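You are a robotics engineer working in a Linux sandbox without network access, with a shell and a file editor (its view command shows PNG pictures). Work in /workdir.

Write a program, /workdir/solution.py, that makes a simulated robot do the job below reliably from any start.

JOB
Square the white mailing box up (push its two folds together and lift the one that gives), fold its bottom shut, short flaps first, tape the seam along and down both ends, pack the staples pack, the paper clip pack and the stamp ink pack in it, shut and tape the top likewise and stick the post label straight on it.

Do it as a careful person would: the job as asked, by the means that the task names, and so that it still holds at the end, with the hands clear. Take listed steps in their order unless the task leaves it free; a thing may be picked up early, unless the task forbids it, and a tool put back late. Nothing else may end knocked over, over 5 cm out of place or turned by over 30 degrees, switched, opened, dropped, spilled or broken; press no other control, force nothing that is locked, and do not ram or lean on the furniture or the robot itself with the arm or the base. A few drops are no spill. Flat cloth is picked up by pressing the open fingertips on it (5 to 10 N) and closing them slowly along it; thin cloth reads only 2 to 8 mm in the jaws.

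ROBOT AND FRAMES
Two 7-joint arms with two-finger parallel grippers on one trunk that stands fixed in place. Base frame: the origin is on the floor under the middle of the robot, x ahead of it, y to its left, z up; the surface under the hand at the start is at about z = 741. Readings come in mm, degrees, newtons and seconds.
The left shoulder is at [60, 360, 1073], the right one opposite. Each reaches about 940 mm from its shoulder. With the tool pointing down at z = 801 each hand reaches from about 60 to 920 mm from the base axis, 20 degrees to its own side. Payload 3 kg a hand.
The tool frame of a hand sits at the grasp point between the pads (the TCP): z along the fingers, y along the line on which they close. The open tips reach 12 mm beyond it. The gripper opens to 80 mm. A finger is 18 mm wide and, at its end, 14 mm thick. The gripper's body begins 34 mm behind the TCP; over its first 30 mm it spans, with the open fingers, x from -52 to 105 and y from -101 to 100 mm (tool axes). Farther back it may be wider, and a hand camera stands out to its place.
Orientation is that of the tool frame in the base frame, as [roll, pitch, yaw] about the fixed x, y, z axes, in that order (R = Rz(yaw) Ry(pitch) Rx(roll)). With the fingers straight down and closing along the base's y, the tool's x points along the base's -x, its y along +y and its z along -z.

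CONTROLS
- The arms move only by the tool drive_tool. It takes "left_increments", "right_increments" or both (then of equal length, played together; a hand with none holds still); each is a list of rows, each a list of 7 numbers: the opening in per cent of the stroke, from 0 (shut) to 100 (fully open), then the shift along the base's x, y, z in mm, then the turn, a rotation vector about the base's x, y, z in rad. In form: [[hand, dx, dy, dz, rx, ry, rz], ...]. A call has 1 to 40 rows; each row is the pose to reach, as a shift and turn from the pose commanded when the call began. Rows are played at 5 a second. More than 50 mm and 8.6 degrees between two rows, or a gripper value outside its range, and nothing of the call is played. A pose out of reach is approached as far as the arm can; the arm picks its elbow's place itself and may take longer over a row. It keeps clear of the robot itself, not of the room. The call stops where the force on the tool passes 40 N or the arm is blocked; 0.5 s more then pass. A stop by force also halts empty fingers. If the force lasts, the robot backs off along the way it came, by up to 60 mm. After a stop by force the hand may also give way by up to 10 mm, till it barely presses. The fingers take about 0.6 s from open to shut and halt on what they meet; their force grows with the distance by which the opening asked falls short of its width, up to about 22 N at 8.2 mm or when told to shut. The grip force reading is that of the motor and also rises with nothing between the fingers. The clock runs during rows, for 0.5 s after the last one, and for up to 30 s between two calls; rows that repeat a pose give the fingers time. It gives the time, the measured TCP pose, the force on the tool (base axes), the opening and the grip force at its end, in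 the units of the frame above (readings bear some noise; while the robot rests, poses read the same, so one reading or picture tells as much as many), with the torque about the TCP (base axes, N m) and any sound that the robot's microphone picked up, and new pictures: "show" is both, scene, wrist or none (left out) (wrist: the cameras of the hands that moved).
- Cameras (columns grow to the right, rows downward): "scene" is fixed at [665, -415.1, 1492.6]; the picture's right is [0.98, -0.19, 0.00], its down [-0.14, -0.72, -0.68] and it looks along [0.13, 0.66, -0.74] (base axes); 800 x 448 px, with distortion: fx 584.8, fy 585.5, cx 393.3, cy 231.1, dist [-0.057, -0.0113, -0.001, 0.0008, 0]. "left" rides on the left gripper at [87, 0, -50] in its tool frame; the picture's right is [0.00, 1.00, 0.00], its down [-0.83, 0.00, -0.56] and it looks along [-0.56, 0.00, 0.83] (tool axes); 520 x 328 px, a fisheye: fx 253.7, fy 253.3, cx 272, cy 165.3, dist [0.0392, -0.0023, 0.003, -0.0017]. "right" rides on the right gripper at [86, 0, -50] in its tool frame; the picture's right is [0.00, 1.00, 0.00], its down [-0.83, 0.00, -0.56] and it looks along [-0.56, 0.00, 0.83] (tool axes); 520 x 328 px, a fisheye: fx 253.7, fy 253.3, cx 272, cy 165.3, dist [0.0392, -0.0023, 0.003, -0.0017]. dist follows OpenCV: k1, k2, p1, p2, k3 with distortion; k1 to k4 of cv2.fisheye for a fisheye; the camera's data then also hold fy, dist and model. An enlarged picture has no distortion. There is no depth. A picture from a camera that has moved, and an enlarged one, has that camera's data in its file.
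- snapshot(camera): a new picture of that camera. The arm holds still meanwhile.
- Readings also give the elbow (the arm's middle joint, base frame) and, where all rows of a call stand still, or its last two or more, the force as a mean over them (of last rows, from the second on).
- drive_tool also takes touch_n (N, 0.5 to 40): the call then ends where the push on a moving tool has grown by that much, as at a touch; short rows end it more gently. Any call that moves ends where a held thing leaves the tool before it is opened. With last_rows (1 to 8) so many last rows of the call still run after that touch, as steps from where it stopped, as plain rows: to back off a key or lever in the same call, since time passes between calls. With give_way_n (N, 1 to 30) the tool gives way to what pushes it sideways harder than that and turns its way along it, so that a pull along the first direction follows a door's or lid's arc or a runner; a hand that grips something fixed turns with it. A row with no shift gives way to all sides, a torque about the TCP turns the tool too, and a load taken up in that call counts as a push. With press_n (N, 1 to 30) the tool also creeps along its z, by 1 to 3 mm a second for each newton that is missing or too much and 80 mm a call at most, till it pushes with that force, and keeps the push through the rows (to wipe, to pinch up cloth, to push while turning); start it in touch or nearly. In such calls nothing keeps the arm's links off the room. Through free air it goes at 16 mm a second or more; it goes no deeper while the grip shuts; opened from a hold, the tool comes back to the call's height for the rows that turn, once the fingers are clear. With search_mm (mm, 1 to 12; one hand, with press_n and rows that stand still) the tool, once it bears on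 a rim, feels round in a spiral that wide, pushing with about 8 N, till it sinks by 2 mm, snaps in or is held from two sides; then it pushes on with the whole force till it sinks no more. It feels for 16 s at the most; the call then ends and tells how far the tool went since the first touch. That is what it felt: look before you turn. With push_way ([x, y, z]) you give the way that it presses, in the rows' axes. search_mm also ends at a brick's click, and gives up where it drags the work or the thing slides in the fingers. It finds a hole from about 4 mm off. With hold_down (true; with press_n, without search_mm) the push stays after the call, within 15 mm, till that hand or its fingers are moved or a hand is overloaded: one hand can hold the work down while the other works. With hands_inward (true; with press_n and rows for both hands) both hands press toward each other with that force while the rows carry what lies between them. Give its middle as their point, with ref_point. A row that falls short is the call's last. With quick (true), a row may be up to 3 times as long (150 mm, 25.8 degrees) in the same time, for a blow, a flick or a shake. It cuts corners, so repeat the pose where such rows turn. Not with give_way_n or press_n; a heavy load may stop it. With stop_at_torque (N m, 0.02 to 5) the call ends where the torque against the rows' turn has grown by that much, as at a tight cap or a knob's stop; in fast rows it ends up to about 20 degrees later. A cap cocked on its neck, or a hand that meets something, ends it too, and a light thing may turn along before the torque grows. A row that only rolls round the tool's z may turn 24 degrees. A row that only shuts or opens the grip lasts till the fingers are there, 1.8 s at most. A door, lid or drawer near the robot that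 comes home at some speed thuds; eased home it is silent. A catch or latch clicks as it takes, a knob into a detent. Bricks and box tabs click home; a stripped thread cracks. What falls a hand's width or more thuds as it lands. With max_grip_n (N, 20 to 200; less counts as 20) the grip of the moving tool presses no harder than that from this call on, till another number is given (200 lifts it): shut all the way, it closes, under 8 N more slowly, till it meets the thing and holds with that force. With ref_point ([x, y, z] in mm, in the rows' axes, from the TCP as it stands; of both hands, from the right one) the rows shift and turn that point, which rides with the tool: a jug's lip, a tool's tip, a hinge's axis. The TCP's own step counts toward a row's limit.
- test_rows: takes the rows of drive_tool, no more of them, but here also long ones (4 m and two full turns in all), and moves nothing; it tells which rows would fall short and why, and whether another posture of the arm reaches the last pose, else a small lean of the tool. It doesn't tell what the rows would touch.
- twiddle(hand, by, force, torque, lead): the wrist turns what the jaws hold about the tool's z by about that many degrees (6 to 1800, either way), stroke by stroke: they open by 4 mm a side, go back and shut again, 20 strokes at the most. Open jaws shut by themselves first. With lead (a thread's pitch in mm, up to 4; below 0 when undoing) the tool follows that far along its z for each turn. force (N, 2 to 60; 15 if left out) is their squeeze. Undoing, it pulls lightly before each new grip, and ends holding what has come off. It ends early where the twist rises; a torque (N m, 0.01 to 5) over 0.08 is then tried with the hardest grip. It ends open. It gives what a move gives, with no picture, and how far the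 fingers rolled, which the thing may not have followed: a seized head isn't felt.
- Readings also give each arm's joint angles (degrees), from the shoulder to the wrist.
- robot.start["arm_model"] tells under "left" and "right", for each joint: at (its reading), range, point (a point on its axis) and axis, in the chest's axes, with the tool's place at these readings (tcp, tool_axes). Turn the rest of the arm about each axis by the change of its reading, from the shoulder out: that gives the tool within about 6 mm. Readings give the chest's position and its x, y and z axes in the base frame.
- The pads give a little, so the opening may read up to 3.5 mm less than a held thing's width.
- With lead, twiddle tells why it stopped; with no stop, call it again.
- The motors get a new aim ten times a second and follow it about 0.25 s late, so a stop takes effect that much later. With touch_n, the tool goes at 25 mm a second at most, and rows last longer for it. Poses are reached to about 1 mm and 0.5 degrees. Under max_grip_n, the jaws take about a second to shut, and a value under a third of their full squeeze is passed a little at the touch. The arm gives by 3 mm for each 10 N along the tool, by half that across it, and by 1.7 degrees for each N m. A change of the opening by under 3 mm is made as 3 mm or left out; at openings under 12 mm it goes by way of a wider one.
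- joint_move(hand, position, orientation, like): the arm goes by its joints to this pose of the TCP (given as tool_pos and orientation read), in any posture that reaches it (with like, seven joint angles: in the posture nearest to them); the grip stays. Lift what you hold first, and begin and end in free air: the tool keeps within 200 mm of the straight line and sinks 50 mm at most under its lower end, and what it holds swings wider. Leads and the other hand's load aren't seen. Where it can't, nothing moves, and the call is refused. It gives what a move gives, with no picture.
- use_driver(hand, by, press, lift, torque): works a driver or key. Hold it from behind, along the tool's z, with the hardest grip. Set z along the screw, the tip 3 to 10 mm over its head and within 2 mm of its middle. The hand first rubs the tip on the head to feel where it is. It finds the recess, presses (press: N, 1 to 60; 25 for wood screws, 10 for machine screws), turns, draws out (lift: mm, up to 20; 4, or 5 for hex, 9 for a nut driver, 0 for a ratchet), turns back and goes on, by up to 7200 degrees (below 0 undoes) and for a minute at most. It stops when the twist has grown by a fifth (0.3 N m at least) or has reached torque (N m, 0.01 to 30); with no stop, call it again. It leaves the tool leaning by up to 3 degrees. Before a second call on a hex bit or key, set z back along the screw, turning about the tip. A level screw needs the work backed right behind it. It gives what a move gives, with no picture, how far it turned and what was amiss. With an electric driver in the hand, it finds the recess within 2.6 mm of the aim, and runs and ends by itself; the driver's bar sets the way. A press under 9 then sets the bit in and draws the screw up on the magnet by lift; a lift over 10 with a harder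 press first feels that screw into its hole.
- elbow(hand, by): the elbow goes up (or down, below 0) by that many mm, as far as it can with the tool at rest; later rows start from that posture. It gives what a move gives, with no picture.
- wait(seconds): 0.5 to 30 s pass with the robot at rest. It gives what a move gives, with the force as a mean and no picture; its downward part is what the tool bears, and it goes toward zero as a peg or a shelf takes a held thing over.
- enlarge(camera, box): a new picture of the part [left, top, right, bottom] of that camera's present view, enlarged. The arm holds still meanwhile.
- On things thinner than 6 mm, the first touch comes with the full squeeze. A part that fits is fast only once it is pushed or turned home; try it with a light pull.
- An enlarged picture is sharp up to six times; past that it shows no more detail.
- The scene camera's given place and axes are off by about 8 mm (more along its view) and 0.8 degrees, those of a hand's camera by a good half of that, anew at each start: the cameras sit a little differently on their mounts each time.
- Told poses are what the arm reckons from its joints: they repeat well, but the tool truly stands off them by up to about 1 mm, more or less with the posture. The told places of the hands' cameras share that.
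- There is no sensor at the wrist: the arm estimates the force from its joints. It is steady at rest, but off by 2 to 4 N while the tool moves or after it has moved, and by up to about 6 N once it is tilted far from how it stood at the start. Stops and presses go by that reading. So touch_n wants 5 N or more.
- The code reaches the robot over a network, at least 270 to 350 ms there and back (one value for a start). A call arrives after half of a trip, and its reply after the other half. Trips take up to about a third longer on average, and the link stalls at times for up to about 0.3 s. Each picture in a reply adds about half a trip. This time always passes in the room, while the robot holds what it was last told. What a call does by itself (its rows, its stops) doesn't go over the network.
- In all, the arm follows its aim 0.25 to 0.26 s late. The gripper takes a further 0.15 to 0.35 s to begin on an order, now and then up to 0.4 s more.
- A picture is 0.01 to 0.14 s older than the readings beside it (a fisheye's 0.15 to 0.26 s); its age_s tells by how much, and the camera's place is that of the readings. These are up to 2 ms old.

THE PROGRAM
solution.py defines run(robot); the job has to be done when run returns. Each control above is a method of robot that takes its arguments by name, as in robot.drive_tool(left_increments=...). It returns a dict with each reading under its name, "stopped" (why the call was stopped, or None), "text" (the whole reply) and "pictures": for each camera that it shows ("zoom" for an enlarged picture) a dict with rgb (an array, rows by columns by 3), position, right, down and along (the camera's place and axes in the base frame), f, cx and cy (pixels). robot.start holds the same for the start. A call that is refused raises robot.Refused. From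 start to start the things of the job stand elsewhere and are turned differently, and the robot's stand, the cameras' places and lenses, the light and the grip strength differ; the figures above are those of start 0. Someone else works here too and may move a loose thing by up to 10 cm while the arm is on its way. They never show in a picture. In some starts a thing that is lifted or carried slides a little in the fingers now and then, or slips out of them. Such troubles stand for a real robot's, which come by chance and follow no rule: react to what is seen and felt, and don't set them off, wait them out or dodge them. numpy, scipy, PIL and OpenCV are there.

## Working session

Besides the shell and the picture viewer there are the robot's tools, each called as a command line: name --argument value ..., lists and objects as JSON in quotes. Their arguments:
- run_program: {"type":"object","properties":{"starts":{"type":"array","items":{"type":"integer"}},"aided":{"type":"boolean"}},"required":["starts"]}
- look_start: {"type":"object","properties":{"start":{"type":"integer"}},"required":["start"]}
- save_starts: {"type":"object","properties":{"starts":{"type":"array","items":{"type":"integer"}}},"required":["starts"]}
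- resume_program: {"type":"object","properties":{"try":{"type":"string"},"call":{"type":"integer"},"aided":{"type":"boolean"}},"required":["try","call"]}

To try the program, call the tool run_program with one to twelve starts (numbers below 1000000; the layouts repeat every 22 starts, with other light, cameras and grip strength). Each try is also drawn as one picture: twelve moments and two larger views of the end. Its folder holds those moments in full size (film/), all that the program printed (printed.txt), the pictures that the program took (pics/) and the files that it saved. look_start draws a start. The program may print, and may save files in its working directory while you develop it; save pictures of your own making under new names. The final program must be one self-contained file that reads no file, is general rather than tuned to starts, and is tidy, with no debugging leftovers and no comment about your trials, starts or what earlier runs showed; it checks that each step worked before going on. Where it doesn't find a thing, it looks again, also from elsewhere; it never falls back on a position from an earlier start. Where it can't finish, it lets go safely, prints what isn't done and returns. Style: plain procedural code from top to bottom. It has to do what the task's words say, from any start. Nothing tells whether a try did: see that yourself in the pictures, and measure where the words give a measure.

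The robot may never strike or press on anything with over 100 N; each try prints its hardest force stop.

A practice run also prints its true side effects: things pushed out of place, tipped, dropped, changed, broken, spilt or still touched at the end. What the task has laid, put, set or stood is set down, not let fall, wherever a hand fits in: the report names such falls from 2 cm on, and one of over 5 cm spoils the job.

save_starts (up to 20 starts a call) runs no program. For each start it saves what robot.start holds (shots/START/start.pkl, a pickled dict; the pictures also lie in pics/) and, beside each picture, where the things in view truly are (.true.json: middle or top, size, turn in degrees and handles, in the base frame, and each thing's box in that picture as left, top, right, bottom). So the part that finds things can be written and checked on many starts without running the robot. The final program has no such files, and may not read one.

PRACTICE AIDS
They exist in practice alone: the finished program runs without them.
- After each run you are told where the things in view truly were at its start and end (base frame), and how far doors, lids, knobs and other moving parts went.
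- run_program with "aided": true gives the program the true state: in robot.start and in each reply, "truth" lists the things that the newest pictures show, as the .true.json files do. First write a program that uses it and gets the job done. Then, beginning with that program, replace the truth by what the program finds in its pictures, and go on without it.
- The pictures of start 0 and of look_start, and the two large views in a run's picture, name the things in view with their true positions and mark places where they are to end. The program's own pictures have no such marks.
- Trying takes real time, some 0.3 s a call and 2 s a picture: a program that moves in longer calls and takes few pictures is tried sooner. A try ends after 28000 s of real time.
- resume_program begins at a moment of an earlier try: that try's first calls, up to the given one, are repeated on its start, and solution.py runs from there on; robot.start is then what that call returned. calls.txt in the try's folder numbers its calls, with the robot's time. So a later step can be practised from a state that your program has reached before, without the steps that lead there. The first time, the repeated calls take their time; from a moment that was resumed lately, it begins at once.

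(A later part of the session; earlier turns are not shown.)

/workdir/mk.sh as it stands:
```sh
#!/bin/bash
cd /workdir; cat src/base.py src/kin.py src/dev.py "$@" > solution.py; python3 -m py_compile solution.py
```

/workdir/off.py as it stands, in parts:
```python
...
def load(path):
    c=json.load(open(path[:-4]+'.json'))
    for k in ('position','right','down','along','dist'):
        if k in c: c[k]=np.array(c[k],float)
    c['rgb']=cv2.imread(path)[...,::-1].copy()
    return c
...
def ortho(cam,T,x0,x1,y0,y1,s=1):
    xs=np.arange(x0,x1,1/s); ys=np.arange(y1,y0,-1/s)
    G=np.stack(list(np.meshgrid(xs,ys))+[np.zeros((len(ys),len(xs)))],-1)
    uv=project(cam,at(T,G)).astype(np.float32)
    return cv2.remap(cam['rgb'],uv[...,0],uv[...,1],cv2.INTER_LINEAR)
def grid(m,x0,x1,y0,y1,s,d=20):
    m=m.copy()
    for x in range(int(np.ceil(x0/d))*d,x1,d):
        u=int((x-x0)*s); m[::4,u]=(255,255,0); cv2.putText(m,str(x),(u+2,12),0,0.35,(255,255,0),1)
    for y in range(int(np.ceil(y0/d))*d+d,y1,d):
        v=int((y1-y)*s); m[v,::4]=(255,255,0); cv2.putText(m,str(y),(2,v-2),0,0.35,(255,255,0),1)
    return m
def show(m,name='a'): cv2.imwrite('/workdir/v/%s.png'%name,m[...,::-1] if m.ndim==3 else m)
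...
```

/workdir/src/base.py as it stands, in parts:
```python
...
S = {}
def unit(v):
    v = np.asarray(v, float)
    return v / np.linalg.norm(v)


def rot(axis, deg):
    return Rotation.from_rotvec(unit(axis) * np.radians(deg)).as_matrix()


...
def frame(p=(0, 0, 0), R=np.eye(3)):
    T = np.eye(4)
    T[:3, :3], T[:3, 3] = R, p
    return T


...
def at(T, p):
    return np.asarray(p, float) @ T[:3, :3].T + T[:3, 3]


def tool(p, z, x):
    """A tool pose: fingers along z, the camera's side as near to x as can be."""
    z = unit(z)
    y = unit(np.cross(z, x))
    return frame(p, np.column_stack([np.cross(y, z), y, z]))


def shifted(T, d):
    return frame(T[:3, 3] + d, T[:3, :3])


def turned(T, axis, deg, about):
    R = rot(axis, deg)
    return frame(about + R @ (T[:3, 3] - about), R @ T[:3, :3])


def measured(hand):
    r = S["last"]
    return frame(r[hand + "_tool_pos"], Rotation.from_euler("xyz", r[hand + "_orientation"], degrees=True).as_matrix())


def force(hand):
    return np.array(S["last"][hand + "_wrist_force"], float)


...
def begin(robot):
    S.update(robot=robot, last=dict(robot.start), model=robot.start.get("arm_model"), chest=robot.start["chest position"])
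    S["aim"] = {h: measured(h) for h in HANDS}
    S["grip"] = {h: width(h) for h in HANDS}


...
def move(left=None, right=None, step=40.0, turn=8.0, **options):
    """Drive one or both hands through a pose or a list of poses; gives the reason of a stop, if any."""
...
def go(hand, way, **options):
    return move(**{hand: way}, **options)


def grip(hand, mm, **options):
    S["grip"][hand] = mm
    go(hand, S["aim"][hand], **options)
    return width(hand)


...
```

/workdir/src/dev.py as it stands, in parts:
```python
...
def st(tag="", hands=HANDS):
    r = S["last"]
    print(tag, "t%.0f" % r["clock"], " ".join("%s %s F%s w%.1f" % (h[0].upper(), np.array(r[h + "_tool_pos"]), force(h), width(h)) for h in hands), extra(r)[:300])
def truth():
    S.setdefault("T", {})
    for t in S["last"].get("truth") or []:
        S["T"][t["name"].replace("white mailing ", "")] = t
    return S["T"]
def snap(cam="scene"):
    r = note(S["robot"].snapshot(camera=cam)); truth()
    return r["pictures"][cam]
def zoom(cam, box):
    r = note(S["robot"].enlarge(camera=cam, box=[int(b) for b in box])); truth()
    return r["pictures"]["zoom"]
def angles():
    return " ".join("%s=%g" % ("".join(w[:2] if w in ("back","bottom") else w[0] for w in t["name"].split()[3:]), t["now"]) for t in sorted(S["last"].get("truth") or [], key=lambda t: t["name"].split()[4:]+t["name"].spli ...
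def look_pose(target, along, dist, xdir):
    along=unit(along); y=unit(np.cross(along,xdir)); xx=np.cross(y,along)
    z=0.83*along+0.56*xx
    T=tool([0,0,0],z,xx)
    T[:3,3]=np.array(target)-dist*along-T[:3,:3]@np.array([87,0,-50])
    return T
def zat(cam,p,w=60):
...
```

resume_program --try "011_start9" --call 9 --aided true

```text
start 9: the program ran to its end; ended at 76 s after 30 calls; force stops 0; side effects: ct gun is still touched; picture: runs/012_start9/film.png
truly, at the start (base frame, mm): white mailing box middle [712.0, 3.0, 740.0], turned -101.0 degrees; staples pack middle [779.0, 320.0, 764.0], turned -85.0 degrees; white mailing box inside top [669.0, 11.0, 817.0], turned -101.0 degrees; paper clip pack middle [869.0, 321.0, 762.0], turned -95.0 degrees; stamp ink pack middle [826.0, 226.0, 765.0], turned -1.0 degrees; post label middle [850.0, -333.0, 814.0], turned -92.0 degrees; white mailing box back bottom flap middle [597.0, -127.0, 750.0], turned to 0.0 degrees (shut 90.0, open 0.0); white mailing box back wall middle [684.0, -144.0, 750.0], turned to 178.0 degrees (shut 90.0, open 0.0); red tape gun middle [636.0, -424.0, 768.0], turned -84.0 degrees; white mailing box back top flap middle [771.0, -161.0, 750.0], turned to 0.0 degrees (shut 90.0, open 0.0); white mailing box left bottom flap middle [636.0, 54.0, 747.0], turned to 0.0 degrees (shut 90.0, open 0.0); white mailing box front bottom flap middle [625.0, 20.0, 740.0], turned to 0.0 degrees (shut 90.0, open 0.0); label feeder middle [883.0, -334.0, 776.0], turned -92.0 degrees; white mailing box left wall middle [719.0, 37.0, 747.0], turned to 2.0 degrees (shut 90.0, open 0.0); order board middle [825.0, 281.0, 743.0], turned -89.0 degrees
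truly, at the end (base frame, mm): white mailing box middle [712.0, 3.0, 740.0], turned -101.0 degrees; staples pack middle [779.0, 320.0, 764.0], turned -85.0 degrees; white mailing box inside top [669.0, 11.0, 817.0], turned -101.0 degrees; paper clip pack middle [869.0, 321.0, 762.0], turned -95.0 degrees; stamp ink pack middle [826.0, 226.0, 765.0], turned -1.0 degrees; post label middle [850.0, -333.0, 814.0], turned -92.0 degrees; red tape gun middle [695.0, 42.0, 966.0], turned 170.0 degrees; order board middle [825.0, 281.0, 743.0], turned -89.0 degrees; white mailing box left wall middle [719.0, 37.0, 747.0], turned to 2.0 degrees (shut 90.0, open 0.0); white mailing box left bottom flap middle [636.0, 54.0, 747.0], turned to 0.4 degrees (shut 90.0, open 0.0); white mailing box front bottom flap middle [625.0, 20.0, 740.0], turned to -0.0 degrees (shut 90.0, open 0.0); white mailing box left top flap middle [803.0, 21.0, 747.0], turned to 0.0 degrees (shut 90.0, open 0.0); white mailing box front top flap middle [800.0, -14.0, 740.0], turned to 0.0 degrees (shut 90.0, open 0.0); white mailing box back wall middle [684.0, -144.0, 750.0], turned to 178.0 degrees (shut 90.0, open 0.0); white mailing box back bottom flap middle [597.0, -127.0, 750.0], turned to 0.0 degrees (shut 90.0, open 0.0); white mailing box back top flap middle [771.0, -161.0, 750.0], turned to 0.0 degrees (shut 90.0, open 0.0)
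truly, parts that move: white mailing box back bottom flap turns from 90 (shut) to 0 (open) degrees: 0 at the start, 0 to 0 on the way, 0 at the end; white mailing box back wall turns from 90 (shut) to 0 (open) degrees: 178 at the start, 178 to 178 on the way, 178 at the end; white mailing box back top flap turns from 90 (shut) to 0 (open) degrees: 0 at the start, 0 to 0 on the way, 0 at the end; white mailing box left bottom flap turns from 90 (shut) to 0 (open) degrees: 0 at the start, 0 to 0.4 on the way, 0.4 at the end; white mailing box front bottom flap turns from 90 (shut) to 0 (open) degrees: 0 at the start, 0 to 0 on the way, -0 at the end; white mailing box left wall turns from 90 (shut) to 0 (open) degrees: 2 at the start, 2 to 2 on the way, 2 at the end; white mailing box front top flap turns from 90 (shut) to 0 (open) degrees: 0 at the start, 0 to 0 on the way, 0 at the end; white mailing box left top flap turns from 90 (shut) to 0 (open) degrees: 0 at the start, 0 to 0 on the way, 0 at the end
press F [-0.2 13.9] [46.1 -0.5] [684.0, -145.0, 748.0] []
roll F [ 2.2 11.2] [-21.9  -1.6] [684.0, -145.0, 748.0] []
lift F [ 0.4 -1.5] [-30.4  29.6] [684.0, -144.0, 750.0] []
press F [-0.9 12.4] [46.2  0.2] [684.0, -144.0, 750.0] []
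roll F [ 2. 11.] [-22.1  -0.4] [684.0, -144.0, 750.0] []
roll F [ 2.1 10.4] [-81.8  -0.9] [684.0, -144.0, 750.0] []
lift F [ 0.9 -0.6] [-120.3   19.8] [684.0, -144.0, 750.0] []
tilt F [0.2 0. ] [-119.6   20.1] [684.0, -144.0, 750.0] []
up F [ 0.3 -1.6] [-119.9   89.9] [684.0, -144.0, 750.0] []
```

```bash
cd /workdir; python3 tile.py -w 400 -c 3 zoom
```

```text
/workdir/runs/012_start9 9
```

View /workdir/v/a.png

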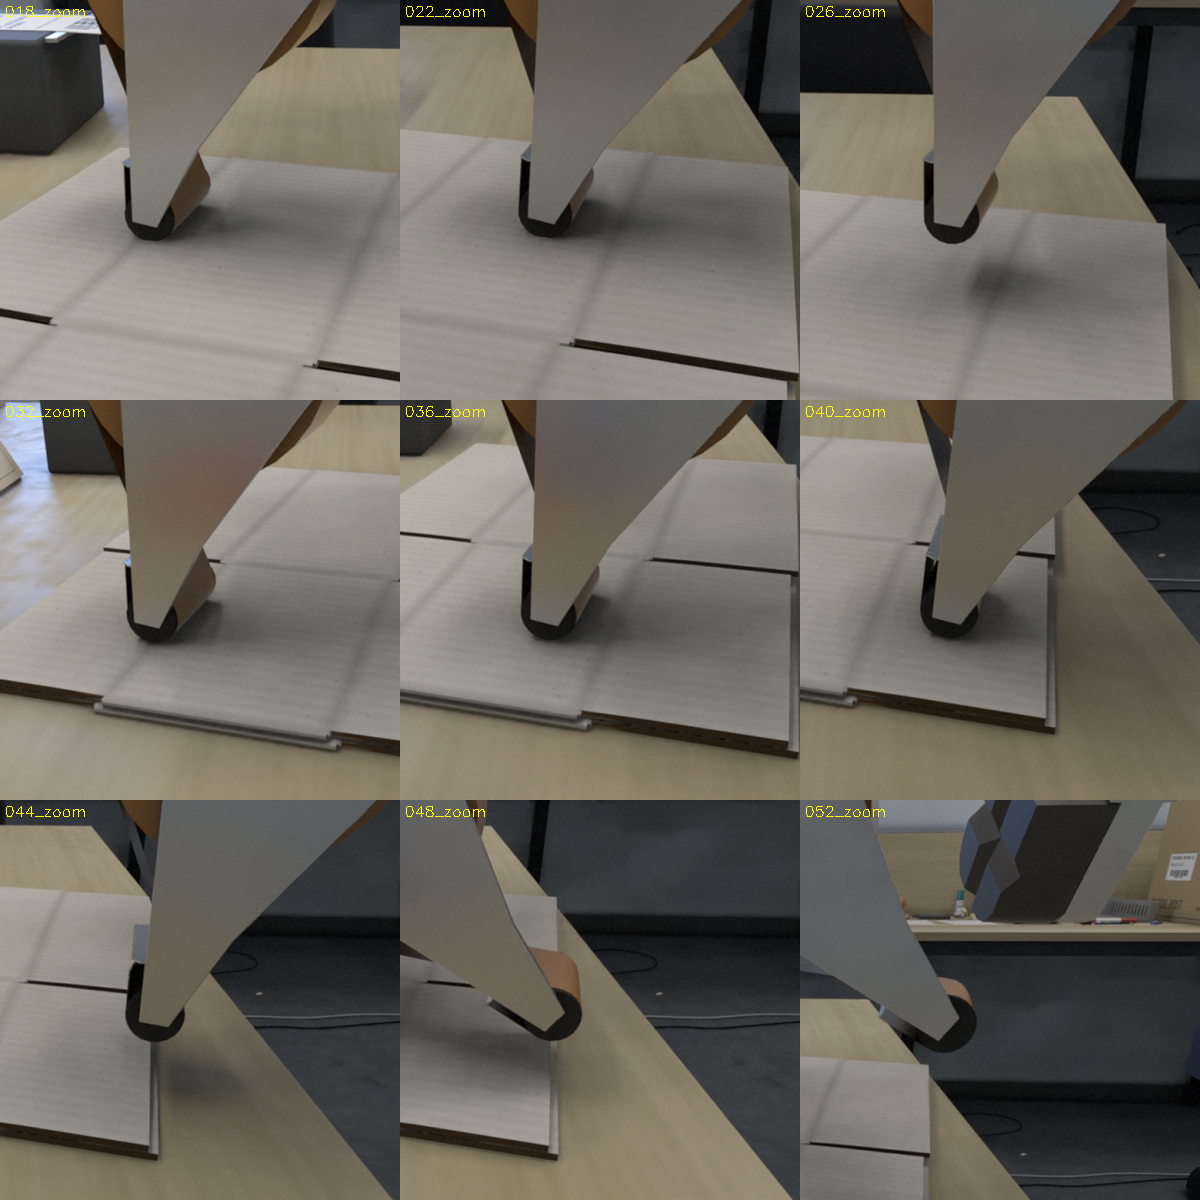

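```bash
cd /workdir
cat > exp/e5.py <<'E'
def run(robot):
    begin(robot)
    b=truth()["box"]; c=np.array(b["centre"]); zt=b["foot_top_z"][0]+0.3; c[2]=zt
    e=rot(Z,b["yaw"])@X; n=np.cross(Z,e)
    p=np.array([600,-250,900.])
    L0=S["aim"]["left"]
    move(left=look_pose(p+60*Z,[0,-1,0],450,-Z),right=tool(p,-Z,-X)); zat("left",p+110*Z,85); print(measured("right").tolist())
    go("right",tool(p,-Z,Y)); zat("left",p+110*Z,85); print(measured("right").tolist())
    grip("right",0); zat("left",p+20*Z,30)
    go("right",tool(p,-Z,-X)); zat("left",p+20*Z,30)
    S["grip"]["right"]=80
    P=lambda a,h,d=0: c+a*e+h*Z+d*n
    move(left=L0,right=tool(P(75,40),-Z,-n))
    go("right",tool(P(75,10),-Z,-n),touch_n=8,step=2); st("touch",["right"])
    A=S["aim"]["right"]
    go("right",shifted(turned(A,Z,20,A[:3,3]),[0,40,0]),step=5,turn=2); st("drag",["right"])
    go("right",shifted(S["aim"]["right"],150*Z)); snap(); print(truth()["box back wall"],at(shifted(turned(frame([684,-144,750]),Z,20,A[:3,3]),[0,40,0]),[0,0,0]))
E
./mk.sh exp/e5.py
```

```text
(no output)
```

run_program --starts '[9]' --aided true

```text
start 9: the program ran to its end; ended at 26 s after 13 calls; force stops 0; side effects: none; picture: runs/013_start9/film.png
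truly, at the start (base frame, mm): white mailing box middle [712.0, 3.0, 740.0], turned -101.0 degrees; staples pack middle [779.0, 320.0, 764.0], turned -85.0 degrees; white mailing box inside top [669.0, 11.0, 817.0], turned -101.0 degrees; paper clip pack middle [869.0, 321.0, 762.0], turned -95.0 degrees; stamp ink pack middle [826.0, 226.0, 765.0], turned -1.0 degrees; post label middle [850.0, -333.0, 814.0], turned -92.0 degrees; white mailing box back bottom flap middle [597.0, -127.0, 750.0], turned to 0.0 degrees (shut 90.0, open 0.0); white mailing box back wall middle [684.0, -144.0, 750.0], turned to 178.0 degrees (shut 90.0, open 0.0); red tape gun middle [636.0, -424.0, 768.0], turned -84.0 degrees; white mailing box back top flap middle [771.0, -161.0, 750.0], turned to 0.0 degrees (shut 90.0, open 0.0); white mailing box left bottom flap middle [636.0, 54.0, 747.0], turned to 0.0 degrees (shut 90.0, open 0.0); white mailing box front bottom flap middle [625.0, 20.0, 740.0], turned to 0.0 degrees (shut 90.0, open 0.0); label feeder middle [883.0, -334.0, 776.0], turned -92.0 degrees; white mailing box left wall middle [719.0, 37.0, 747.0], turned to 2.0 degrees (shut 90.0, open 0.0); order board middle [825.0, 281.0, 743.0], turned -89.0 degrees
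truly, at the end (base frame, mm): white mailing box middle [713.0, 5.0, 740.0], turned -101.0 degrees; staples pack middle [779.0, 320.0, 764.0], turned -85.0 degrees; white mailing box inside top [669.0, 13.0, 817.0], turned -101.0 degrees; paper clip pack middle [869.0, 321.0, 762.0], turned -95.0 degrees; stamp ink pack middle [826.0, 226.0, 765.0], turned -1.0 degrees; post label middle [850.0, -333.0, 814.0], turned -92.0 degrees; white mailing box left wall middle [720.0, 39.0, 747.0], turned to 2.0 degrees (shut 90.0, open 0.0); white mailing box front bottom flap middle [626.0, 21.0, 740.0], turned to 0.0 degrees (shut 90.0, open 0.0); white mailing box left bottom flap middle [636.0, 55.0, 747.0], turned to 0.0 degrees (shut 90.0, open 0.0); white mailing box back wall middle [685.0, -143.0, 750.0], turned to 178.0 degrees (shut 90.0, open 0.0); white mailing box front top flap middle [800.0, -12.0, 740.0], turned to 0.0 degrees (shut 90.0, open 0.0); white mailing box left top flap middle [803.0, 23.0, 747.0], turned to 0.0 degrees (shut 90.0, open 0.0); white mailing box back bottom flap middle [598.0, -126.0, 750.0], turned to 0.0 degrees (shut 90.0, open 0.0); white mailing box back top flap middle [772.0, -159.0, 750.0], turned to 0.0 degrees (shut 90.0, open 0.0); mailing box leaflet middle [1045.0, -42.0, 871.0], turned -88.0 degrees; order board middle [825.0, 281.0, 743.0], turned -89.0 degrees
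truly, parts that move: white mailing box back bottom flap turns from 90 (shut) to 0 (open) degrees: 0 at the start, 0 to 0 on the way, 0 at the end; white mailing box back wall turns from 90 (shut) to 0 (open) degrees: 178 at the start, 178 to 178 on the way, 178 at the end; white mailing box back top flap turns from 90 (shut) to 0 (open) degrees: 0 at the start, 0 to 0 on the way, 0 at the end; white mailing box left bottom flap turns from 90 (shut) to 0 (open) degrees: 0 at the start, 0 to 0 on the way, 0 at the end; white mailing box front bottom flap turns from 90 (shut) to 0 (open) degrees: 0 at the start, 0 to 0 on the way, 0 at the end; white mailing box left wall turns from 90 (shut) to 0 (open) degrees: 2 at the start, 2 to 2 on the way, 2 at the end; white mailing box left top flap turns from 90 (shut) to 0 (open) degrees: 0 at the start, 0 to 0 on the way, 0 at the end; white mailing box front top flap turns from 90 (shut) to 0 (open) degrees: 0 at the start, 0 to 0 on the way, 0 at the end
[[-1.0, 1.2246467991473532e-16, -1.4997597826618576e-32, 600.1], [1.2246467991473532e-16, 1.0, -1.2246467991473532e-16, -250.7], [0.0, -1.2246467991473532e-16, -1.0, 900.3], [0.0, 0.0, 0.0, 1.0]]
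[[0.0017453283658982834, 0.9999969538288952, 0.0017453257076118804, 600.0], [0.9999984769132878, -0.001745325707611841, -3.0461711048090706e-06, -250.6], [1.0842021724855044e-19, 0.001745328365898323, -0.9999984769132877, 900.0], [0.0, 0.0, 0.0, 1.0]]
touch t21 R [697.6 -70.8 763.8] F[-0.2 -0.5  1.2] w80.0 stopped in row 11 (right hand): touch
drag t24 R [698.1 -31.  763.9] F[0.4 0.5 0.5] w80.0 
{'name': 'white mailing box back wall', 'centre': [685.0, -143.0, 750.0], 'moves': 'turns', 'axis': [-0.98, 0.19, 0.0], 'pivot': [664.0, -251.0, 748.0], 'now': 178.0, 'shut_open': [90.0, 0.0]} [ 709.9 -104.2  750. ]
```

```bash
cd /workdir && python3 - <<'E'
from off import *
fs=sorted(glob.glob('runs/013*/pics/*zoom.png'))
F=frame([600,-250,900],np.column_stack([-X,Z,Y]))
a=(-140,140,-30,260,2); b=(-45,45,-20,70,560/90)
im=[grid(ortho(load(f),F,*k),*k,d) for f,k,d in zip(fs,(a,a,b,b),(20,20,10,10))]
show(np.vstack([np.hstack(im[:2]),np.hstack([m[:,:560] for m in im[2:]])]))
E
```

```text
(no output)
```

View /workdir/v/a.png

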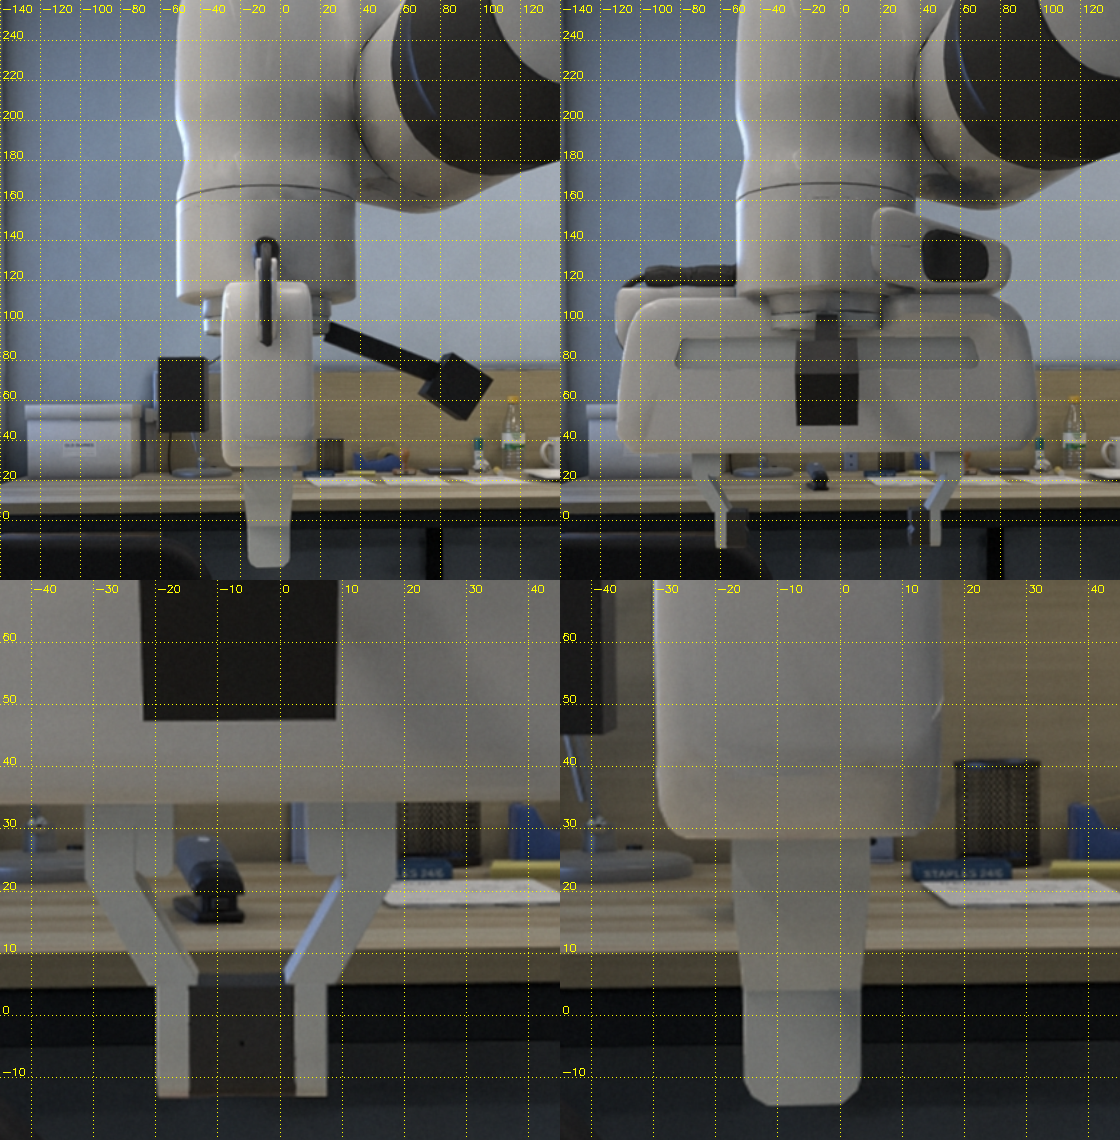

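```bash
cd /workdir
cat > exp/e2.py <<'E'
def run(robot):
    begin(robot)
    b=truth()["box"]; c=np.array(b["centre"]); zt=b["foot_top_z"][0]+0.3; c[2]=zt
    e=rot(Z,b["yaw"])@X; n=np.cross(Z,e)
    P=lambda a,h,d=0: c+a*e+h*Z+d*n
    move(right=tool(P(75,40),-Z,-n))
    go("right",tool(P(75,10),-Z,-n),touch_n=8,step=2); st("touch",["right"])
    A=shifted(S["aim"]["right"],-4*Z); go("right",A); st("press",["right"])
    go("right",shifted(turned(A,Z,11,A[:3,3]),[0,60,0]),step=5,turn=2); st("drag",["right"])
    go("right",shifted(S["aim"]["right"],150*Z)); snap(); w=truth()["box back wall"]; print(w,at(shifted(turned(frame([684,-144,750]),Z,11,A[:3,3]),[0,60,0]),[0,0,0]))
    n=-unit(w["axis"]); e=np.cross(n,Z); c=np.array(w["pivot"])-259*e; c[2]=zt
    def hand(a,h,lean,side):
        T=tool([0,0,0],side*e*np.sin(np.radians(lean))-Z*np.cos(np.radians(lean)),side*e)
        return shifted(T,P(a,h)-at(T,[-9,0,3]))
    def rep(tag):
        snap("scene"); T=truth(); B=np.array([e,Z]).T
        print(tag,"FL",force("left")@B,"FR",force("right")@B,angles()[-28:], "R",(at(measured("right"),[-9,0,3])-c)@B, "C",(np.array(T["box back wall"]["pivot"])-c)@B)
    S["grip"]={"left":60,"right":60}
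    move(left=hand(-130,150,0,-1),right=hand(275,150,0,1))
    move(left=hand(-126,10,0,-1),right=hand(275,10,0,1),step=20)
    move(left=hand(-110+13,10,0,-1),right=hand(260-13,10,0,1),step=4); rep("in")
    def C(th,pre,dn,lean): t=np.radians(th); return hand(110+150*np.cos(t)-pre,5+150*np.sin(t)-dn,lean,1)
    ks=((6,13),(12,10),(20,7),(30,5),(40,3),(50,2),(60,1))
    move(left=[hand(-110+pre,10+max(0,th-30)/12,-max(0,th-30)*0.6,-1) for th,pre in ks],right=[C(th,pre,0,0) for th,pre in ks],step=5); rep(60)
    go("right",[C(70,0,0,20),C(80,0,0,35),C(90,0,3,40)],step=5,turn=3); rep(90)
    go("left",[shifted(S["aim"]["left"],-e*20+Z*20),shifted(S["aim"]["left"],-e*160+Z*160)],step=10); rep("left away")
    for th in (105,120,138):
        go("right",[C(t,0,4,40) for t in np.linspace(th-15,th,4)],step=5); rep(th)
    go("right",[C(t,0,0,40) for t in np.linspace(138,70,12)],step=5); rep("back")
    go("right",shifted(S["aim"]["right"],e*50+Z*60),step=10); rep("rel")
E
./mk.sh exp/e2.py
```

```text
(no output)
```

run_program --starts '[9]' --aided true

```text
start 9: the program ran to its end; ended at 62 s after 27 calls; force stops 0; side effects: none; picture: runs/014_start9/film.png
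truly, at the start (base frame, mm): white mailing box middle [712.0, 3.0, 740.0], turned -101.0 degrees; staples pack middle [779.0, 320.0, 764.0], turned -85.0 degrees; white mailing box inside top [669.0, 11.0, 817.0], turned -101.0 degrees; paper clip pack middle [869.0, 321.0, 762.0], turned -95.0 degrees; stamp ink pack middle [826.0, 226.0, 765.0], turned -1.0 degrees; post label middle [850.0, -333.0, 814.0], turned -92.0 degrees; white mailing box back bottom flap middle [597.0, -127.0, 750.0], turned to 0.0 degrees (shut 90.0, open 0.0); white mailing box back wall middle [684.0, -144.0, 750.0], turned to 178.0 degrees (shut 90.0, open 0.0); red tape gun middle [636.0, -424.0, 768.0], turned -84.0 degrees; white mailing box back top flap middle [771.0, -161.0, 750.0], turned to 0.0 degrees (shut 90.0, open 0.0); white mailing box left bottom flap middle [636.0, 54.0, 747.0], turned to 0.0 degrees (shut 90.0, open 0.0); white mailing box front bottom flap middle [625.0, 20.0, 740.0], turned to 0.0 degrees (shut 90.0, open 0.0); label feeder middle [883.0, -334.0, 776.0], turned -92.0 degrees; white mailing box left wall middle [719.0, 37.0, 747.0], turned to 2.0 degrees (shut 90.0, open 0.0); order board middle [825.0, 281.0, 743.0], turned -89.0 degrees
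truly, at the end (base frame, mm): white mailing box middle [708.0, 64.0, 740.0], turned -95.0 degrees; staples pack middle [775.0, 316.0, 764.0], turned -83.0 degrees; white mailing box inside top [663.0, 68.0, 817.0], turned -95.0 degrees; paper clip pack middle [865.0, 320.0, 762.0], turned -93.0 degrees; stamp ink pack middle [824.0, 223.0, 765.0], turned 1.0 degrees; post label middle [850.0, -333.0, 814.0], turned -92.0 degrees; order board middle [822.0, 278.0, 743.0], turned -87.0 degrees; white mailing box back wall middle [695.0, -85.0, 750.0], turned to 178.0 degrees (shut 90.0, open 0.0); white mailing box back bottom flap middle [606.0, -77.0, 749.0], turned to 0.2 degrees (shut 90.0, open 0.0); white mailing box back top flap middle [783.0, -93.0, 749.0], turned to 0.2 degrees (shut 90.0, open 0.0); white mailing box left wall middle [711.0, 99.0, 747.0], turned to 2.0 degrees (shut 90.0, open 0.0); white mailing box left top flap middle [795.0, 92.0, 747.0], turned to 0.0 degrees (shut 90.0, open 0.0); white mailing box left bottom flap middle [626.0, 107.0, 747.0], turned to 0.0 degrees (shut 90.0, open 0.0); label feeder middle [883.0, -334.0, 776.0], turned -92.0 degrees; white mailing box front bottom flap middle [619.0, 72.0, 740.0], turned to 0.0 degrees (shut 90.0, open 0.0); white mailing box front top flap middle [796.0, 57.0, 740.0], turned to 0.0 degrees (shut 90.0, open 0.0)
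truly, parts that move: white mailing box back bottom flap turns from 90 (shut) to 0 (open) degrees: 0 at the start, 0 to 0.2 on the way, 0.2 at the end; white mailing box back wall turns from 90 (shut) to 0 (open) degrees: 178 at the start, 178 to 178 on the way, 178 at the end; white mailing box back top flap turns from 90 (shut) to 0 (open) degrees: 0 at the start, 0 to 0.2 on the way, 0.2 at the end; white mailing box left bottom flap turns from 90 (shut) to 0 (open) degrees: 0 at the start, 0 to 0 on the way, 0 at the end; white mailing box front bottom flap turns from 90 (shut) to 0 (open) degrees: 0 at the start, 0 to 0 on the way, 0 at the end; white mailing box left wall turns from 90 (shut) to 0 (open) degrees: 2 at the start, 2 to 2 on the way, 2 at the end; white mailing box front top flap turns from 90 (shut) to 0 (open) degrees: 0 at the start, 0 to 0 on the way, 0 at the end; white mailing box left top flap turns from 90 (shut) to 0 (open) degrees: 0 at the start, 0 to 0 on the way, 0 at the end
touch t6 R [698.4 -70.5 763.5] F[0.2 0.2 1.5] w80.0 stopped in row 12 (right hand): touch
press t7 R [698.4 -70.3 763.4] F[1.1 1.2 7.4] w80.0 
drag t10 R [698.7 -11.8 763.3] F[-0.2 -1.6  6.9] w80.0 
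{'name': 'white mailing box back wall', 'centre': [692.0, -97.0, 750.0], 'moves': 'turns', 'axis': [-0.99, 0.1, 0.0], 'pivot': [681.0, -207.0, 748.0], 'now': 178.0, 'shut_open': [90.0, 0.0]} [698.3 -85.4 750. ]
in FL [-10.7  11.5] FR [14.7  2.7] f=0 ftf=0 ltf=0 baw=178 lw=2 R [255.    9.9] C [254.8   8.7]
60 FL [ 3.6 12.5] FR [0.3 0.5] 0.2 ftf=0 ltf=0 baw=178 lw=2 R [184.4 134.3] C [252.7   8.7]
90 FL [ 2.4 12.9] FR [ 0.9 -0.6] 0.2 ftf=0 ltf=0 baw=178 lw=2 R [110.5 152.3] C [251.7   8.7]
left away FL [ 0.5 -0.3] FR [0.4 0.3] 0.2 ftf=0 ltf=0 baw=178 lw=2 R [110.3 152.1] C [246.7   8.7]
105 FL [ 0.  -1.3] FR [ 2.2 -0.7] 0.2 ftf=0 ltf=0 baw=178 lw=2 R [ 72.7 146.2] C [246.7   8.7]
SHORT right right hand out of reach, approached as far as the arm can: row 2 (row 2: the arm is stretched; short by 6.0 mm and 0.0 degrees)
120 FL [ 0.  -1.2] FR [ 2.2 -0.7] 0.2 ftf=0 ltf=0 baw=178 lw=2 R [ 73.  146.3] C [246.7   8.7]
SHORT right right hand out of reach, approached as far as the arm can: row 2 (row 2: the arm is stretched; short by 7.0 mm and 0.0 degrees)
138 FL [ 0.2 -1.4] FR [ 0.1 -0.1] 0.2 ftf=0 ltf=0 baw=178 lw=2 R [ 70.8 144.9] C [246.7   8.7]
SHORT right right hand out of reach, approached as far as the arm can: row 1 (row 1: the arm is stretched; short by 3.0 mm and 0.0 degrees)
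back FL [-0.  -1.2] FR [0.1 0.1] 0.2 ftf=0 ltf=0 baw=178 lw=2 R [161.4 146.8] C [246.7   8.7]
rel FL [-0.2 -1.2] FR [-0.8  0.3] 0.2 ftf=0 ltf=0 baw=178 lw=2 R [211.4 206.5] C [246.7   8.7]
```

```bash
cd /workdir; python3 tile.py -w 480 -c 3 -9:
```

```text
/workdir/runs/014_start9 9
```

View /workdir/v/a.png

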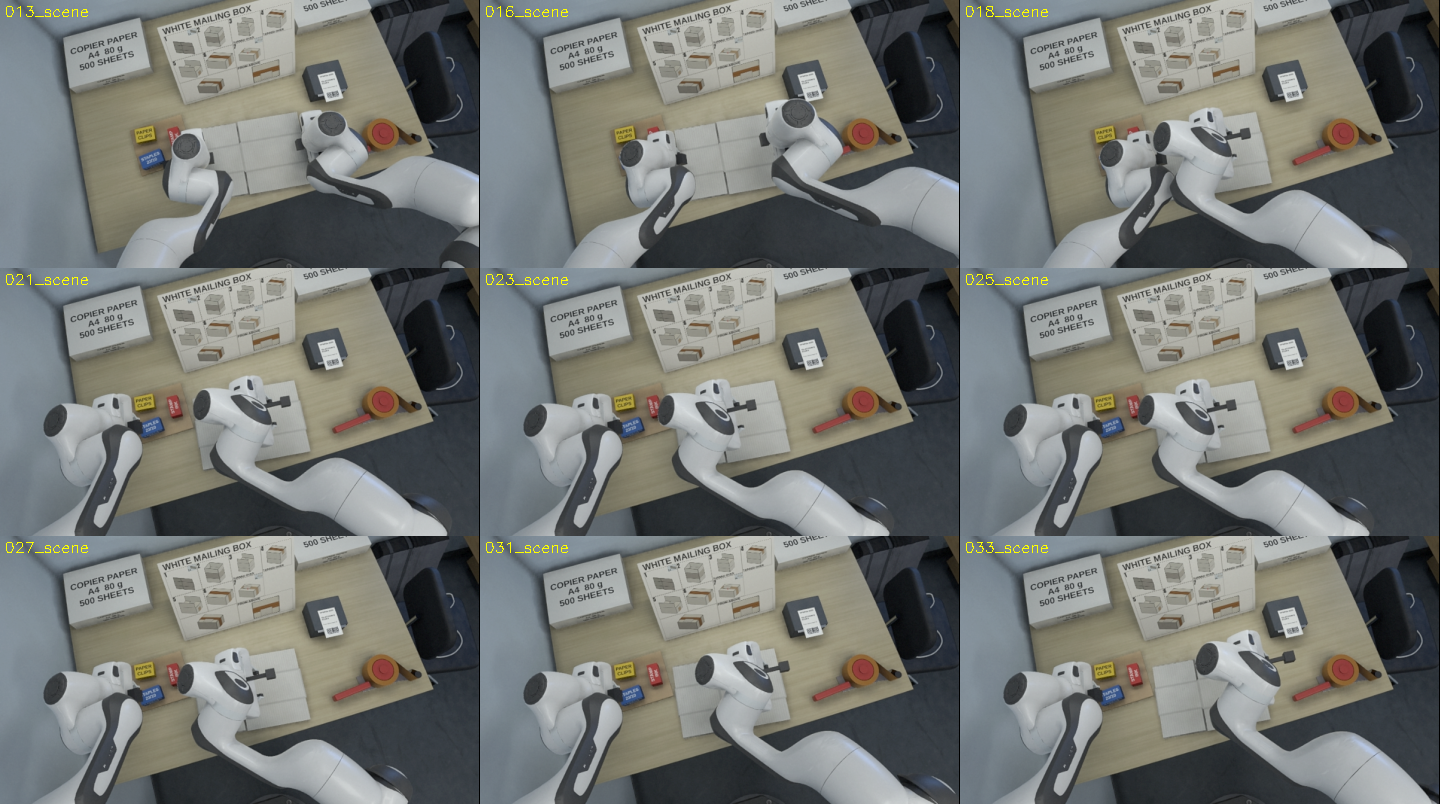

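```bash
cd /workdir && cat > exp/e5.py <<'E'
def run(robot):
    begin(robot)
    w=truth()["box back wall"]; n=-unit(w["axis"]); e=np.cross(n,Z); c=np.array(w["pivot"])-260*e; c[2]-=9
    P=lambda a,h,d=0: c+a*e+h*Z+d*n
    for p,nm in ((P(90,30),"box"),(P(200,20,-20),"")):
        if not nm: break
        move(right=[tool(p+100*Z,-Z,-n),tool(p,-Z,-n)])
        go("right",tool(p-25*Z,-Z,-n),touch_n=8,step=2)
        A=shifted(S["aim"]["right"],-11*Z); go("right",A); out=[force("right")]
        for d in (30,-10,30,-10):
            go("right",shifted(A,-d*e),step=3); out.append(force("right"))
        print(nm,(np.array(out)@np.array([e,Z]).T).tolist(),(measured("right")[:3,3]-S["aim"]["right"][:3,3])@e)
    go("right",shifted(A,100*Z)); snap(); print(w["centre"],truth()["box back wall"]["centre"])
    p=P(-220,20,-40)
    move(left=[tool(p+100*Z,-Z,-e),tool(p,-Z,-e)])
    go("left",tool(p-25*Z,-Z,-e),touch_n=8,step=2)
    A=shifted(S["aim"]["left"],-8*Z); go("left",A); out=[force("left")]
    for d in (30,-10,30,-10):
        go("left",shifted(A,-d*e),step=3); out.append(force("left"))
    print("finger",(np.array(out)@np.array([e,Z]).T).round(1).tolist(),(measured("left")[:3,3]-S["aim"]["left"][:3,3])@e)
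E
sed -i 's/).T).tolist(),(measured("right/).T).round(1).tolist(),(measured("right/' exp/e5.py; ./mk.sh exp/e5.py
```

```text
(no output)
```

run_program --starts '[9,4]' --aided true

```text
start 9: the program ran to its end; ended at 43 s after 16 calls; force stops 0; side effects: ct goods is still touched; picture: runs/015_start9/film.png
truly, at the start (base frame, mm): white mailing box middle [712.0, 3.0, 740.0], turned -101.0 degrees; staples pack middle [779.0, 320.0, 764.0], turned -85.0 degrees; white mailing box inside top [669.0, 11.0, 817.0], turned -101.0 degrees; paper clip pack middle [869.0, 321.0, 762.0], turned -95.0 degrees; stamp ink pack middle [826.0, 226.0, 765.0], turned -1.0 degrees; post label middle [850.0, -333.0, 814.0], turned -92.0 degrees; white mailing box back bottom flap middle [597.0, -127.0, 750.0], turned to 0.0 degrees (shut 90.0, open 0.0); white mailing box back wall middle [684.0, -144.0, 750.0], turned to 178.0 degrees (shut 90.0, open 0.0); red tape gun middle [636.0, -424.0, 768.0], turned -84.0 degrees; white mailing box back top flap middle [771.0, -161.0, 750.0], turned to 0.0 degrees (shut 90.0, open 0.0); white mailing box left bottom flap middle [636.0, 54.0, 747.0], turned to 0.0 degrees (shut 90.0, open 0.0); white mailing box front bottom flap middle [625.0, 20.0, 740.0], turned to 0.0 degrees (shut 90.0, open 0.0); label feeder middle [883.0, -334.0, 776.0], turned -92.0 degrees; white mailing box left wall middle [719.0, 37.0, 747.0], turned to 2.0 degrees (shut 90.0, open 0.0); order board middle [825.0, 281.0, 743.0], turned -89.0 degrees
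truly, at the end (base frame, mm): white mailing box middle [713.0, -5.0, 740.0], turned -101.0 degrees; staples pack middle [775.0, 312.0, 764.0], turned -83.0 degrees; white mailing box inside top [669.0, 4.0, 817.0], turned -101.0 degrees; paper clip pack middle [865.0, 317.0, 762.0], turned -93.0 degrees; stamp ink pack middle [825.0, 220.0, 765.0], turned 1.0 degrees; post label middle [850.0, -333.0, 814.0], turned -92.0 degrees; order board middle [822.0, 274.0, 743.0], turned -87.0 degrees; white mailing box back wall middle [685.0, -152.0, 750.0], turned to 178.0 degrees (shut 90.0, open 0.0); white mailing box back bottom flap middle [597.0, -135.0, 750.0], turned to 0.0 degrees (shut 90.0, open 0.0); white mailing box back top flap middle [772.0, -169.0, 750.0], turned to 0.0 degrees (shut 90.0, open 0.0); white mailing box left wall middle [720.0, 30.0, 747.0], turned to 2.0 degrees (shut 90.0, open 0.0); white mailing box front bottom flap middle [626.0, 12.0, 740.0], turned to 0.0 degrees (shut 90.0, open 0.0); white mailing box front top flap middle [800.0, -22.0, 740.0], turned to 0.0 degrees (shut 90.0, open 0.0); white mailing box left bottom flap middle [636.0, 46.0, 747.0], turned to 0.0 degrees (shut 90.0, open 0.0); white mailing box left top flap middle [803.0, 14.0, 747.0], turned to 0.0 degrees (shut 90.0, open 0.0); label feeder middle [883.0, -334.0, 776.0], turned -92.0 degrees
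truly, parts that move: white mailing box back bottom flap turns from 90 (shut) to 0 (open) degrees: 0 at the start, 0 to 0 on the way, 0 at the end; white mailing box back wall turns from 90 (shut) to 0 (open) degrees: 178 at the start, 178 to 178 on the way, 178 at the end; white mailing box back top flap turns from 90 (shut) to 0 (open) degrees: 0 at the start, 0 to 0 on the way, 0 at the end; white mailing box left bottom flap turns from 90 (shut) to 0 (open) degrees: 0 at the start, 0 to 0 on the way, 0 at the end; white mailing box front bottom flap turns from 90 (shut) to 0 (open) degrees: 0 at the start, 0 to 0 on the way, 0 at the end; white mailing box left wall turns from 90 (shut) to 0 (open) degrees: 2 at the start, 2 to 2 on the way, 2 at the end; white mailing box front top flap turns from 90 (shut) to 0 (open) degrees: 0 at the start, 0 to 0 on the way, 0 at the end; white mailing box left top flap turns from 90 (shut) to 0 (open) degrees: 0 at the start, 0 to 0 on the way, 0 at the end
box [[3.8, 21.1], [7.2, 18.9], [-7.2, 16.7], [7.5, 19.3], [-6.7, 16.3]] -5.395935825356605
[684.0, -144.0, 750.0] [685.0, -152.0, 750.0]
finger [[-0.5, 15.6], [10.4, 13.1], [-9.6, 11.2], [9.0, 10.3], [-9.5, 10.2]] -5.706479753585352

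start 4: the program ran to its end; ended at 43 s after 16 calls; force stops 0; side effects: none; picture: runs/015_start4/film.png
truly, at the start (base frame, mm): white mailing box middle [742.0, 20.0, 740.0], turned -90.0 degrees; staples pack middle [799.0, 300.0, 764.0], turned -86.0 degrees; white mailing box inside top [698.0, 21.0, 817.0], turned -90.0 degrees; paper clip pack middle [889.0, 299.0, 761.0], turned -96.0 degrees; stamp ink pack middle [844.0, 204.0, 764.0], turned -2.0 degrees; post label middle [826.0, -346.0, 814.0], turned -90.0 degrees; white mailing box left bottom flap middle [657.0, 56.0, 747.0], turned to 0.0 degrees (shut 90.0, open 0.0); white mailing box front bottom flap middle [653.0, 21.0, 740.0], turned to 0.0 degrees (shut 90.0, open 0.0); white mailing box left wall middle [742.0, 55.0, 747.0], turned to 2.0 degrees (shut 90.0, open 0.0); order board middle [844.0, 259.0, 742.0], turned -90.0 degrees; white mailing box back bottom flap middle [652.0, -129.0, 749.0], turned to 0.0 degrees (shut 90.0, open 0.0); white mailing box right bottom flap middle [656.0, -164.0, 743.0], turned to -0.0 degrees (shut 90.0, open 0.0); white mailing box left top flap middle [827.0, 55.0, 747.0], turned to 0.0 degrees (shut 90.0, open 0.0); white mailing box back wall middle [741.0, -130.0, 749.0], turned to 178.0 degrees (shut 90.0, open 0.0); white mailing box front top flap middle [831.0, 19.0, 740.0], turned to 0.0 degrees (shut 90.0, open 0.0); white mailing box right wall middle [741.0, -165.0, 743.0], turned to 2.0 degrees (shut 90.0, open 0.0)
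truly, at the end (base frame, mm): white mailing box middle [744.0, 12.0, 740.0], turned -90.0 degrees; staples pack middle [803.0, 300.0, 764.0], turned -86.0 degrees; white mailing box inside top [699.0, 13.0, 817.0], turned -90.0 degrees; paper clip pack middle [893.0, 300.0, 761.0], turned -96.0 degrees; stamp ink pack middle [847.0, 205.0, 764.0], turned -2.0 degrees; post label middle [826.0, -346.0, 814.0], turned -90.0 degrees; white mailing box back wall middle [743.0, -137.0, 749.0], turned to 178.0 degrees (shut 90.0, open 0.0); order board middle [848.0, 260.0, 742.0], turned -90.0 degrees; white mailing box right wall middle [743.0, -173.0, 743.0], turned to 2.0 degrees (shut 90.0, open 0.0); white mailing box back bottom flap middle [654.0, -137.0, 749.0], turned to 0.0 degrees (shut 90.0, open 0.0); white mailing box back top flap middle [832.0, -138.0, 749.0], turned to 0.0 degrees (shut 90.0, open 0.0); white mailing box left wall middle [744.0, 48.0, 747.0], turned to 2.0 degrees (shut 90.0, open 0.0); white mailing box front bottom flap middle [655.0, 13.0, 740.0], turned to 0.0 degrees (shut 90.0, open 0.0); white mailing box front top flap middle [832.0, 12.0, 740.0], turned to 0.0 degrees (shut 90.0, open 0.0); white mailing box right bottom flap middle [658.0, -172.0, 743.0], turned to -0.0 degrees (shut 90.0, open 0.0); white mailing box right top flap middle [827.0, -173.0, 743.0], turned to -0.0 degrees (shut 90.0, open 0.0)
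truly, parts that move: white mailing box left bottom flap turns from 90 (shut) to 0 (open) degrees: 0 at the start, 0 to 0 on the way, 0 at the end; white mailing box front bottom flap turns from 90 (shut) to 0 (open) degrees: 0 at the start, 0 to 0 on the way, 0 at the end; white mailing box left wall turns from 90 (shut) to 0 (open) degrees: 2 at the start, 2 to 2 on the way, 2 at the end; white mailing box back bottom flap turns from 90 (shut) to 0 (open) degrees: 0 at the start, 0 to 0 on the way, 0 at the end; white mailing box right bottom flap turns from 90 (shut) to 0 (open) degrees: -0 at the start, -0 to -0 on the way, -0 at the end; white mailing box left top flap turns from 90 (shut) to 0 (open) degrees: 0 at the start, 0 to 0 on the way, 0 at the end; white mailing box back wall turns from 90 (shut) to 0 (open) degrees: 178 at the start, 178 to 178 on the way, 178 at the end; white mailing box front top flap turns from 90 (shut) to 0 (open) degrees: 0 at the start, 0 to 0 on the way, 0 at the end
box [[1.5, 17.6], [7.5, 17.1], [-7.1, 15.1], [6.3, 16.3], [-6.7, 15.1]] -4.920253980951577
[741.0, -130.0, 749.0] [743.0, -137.0, 749.0]
finger [[-2.1, 17.2], [10.4, 13.0], [-13.0, 16.3], [10.7, 14.5], [-13.4, 17.4]] -6.530173486988597
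```

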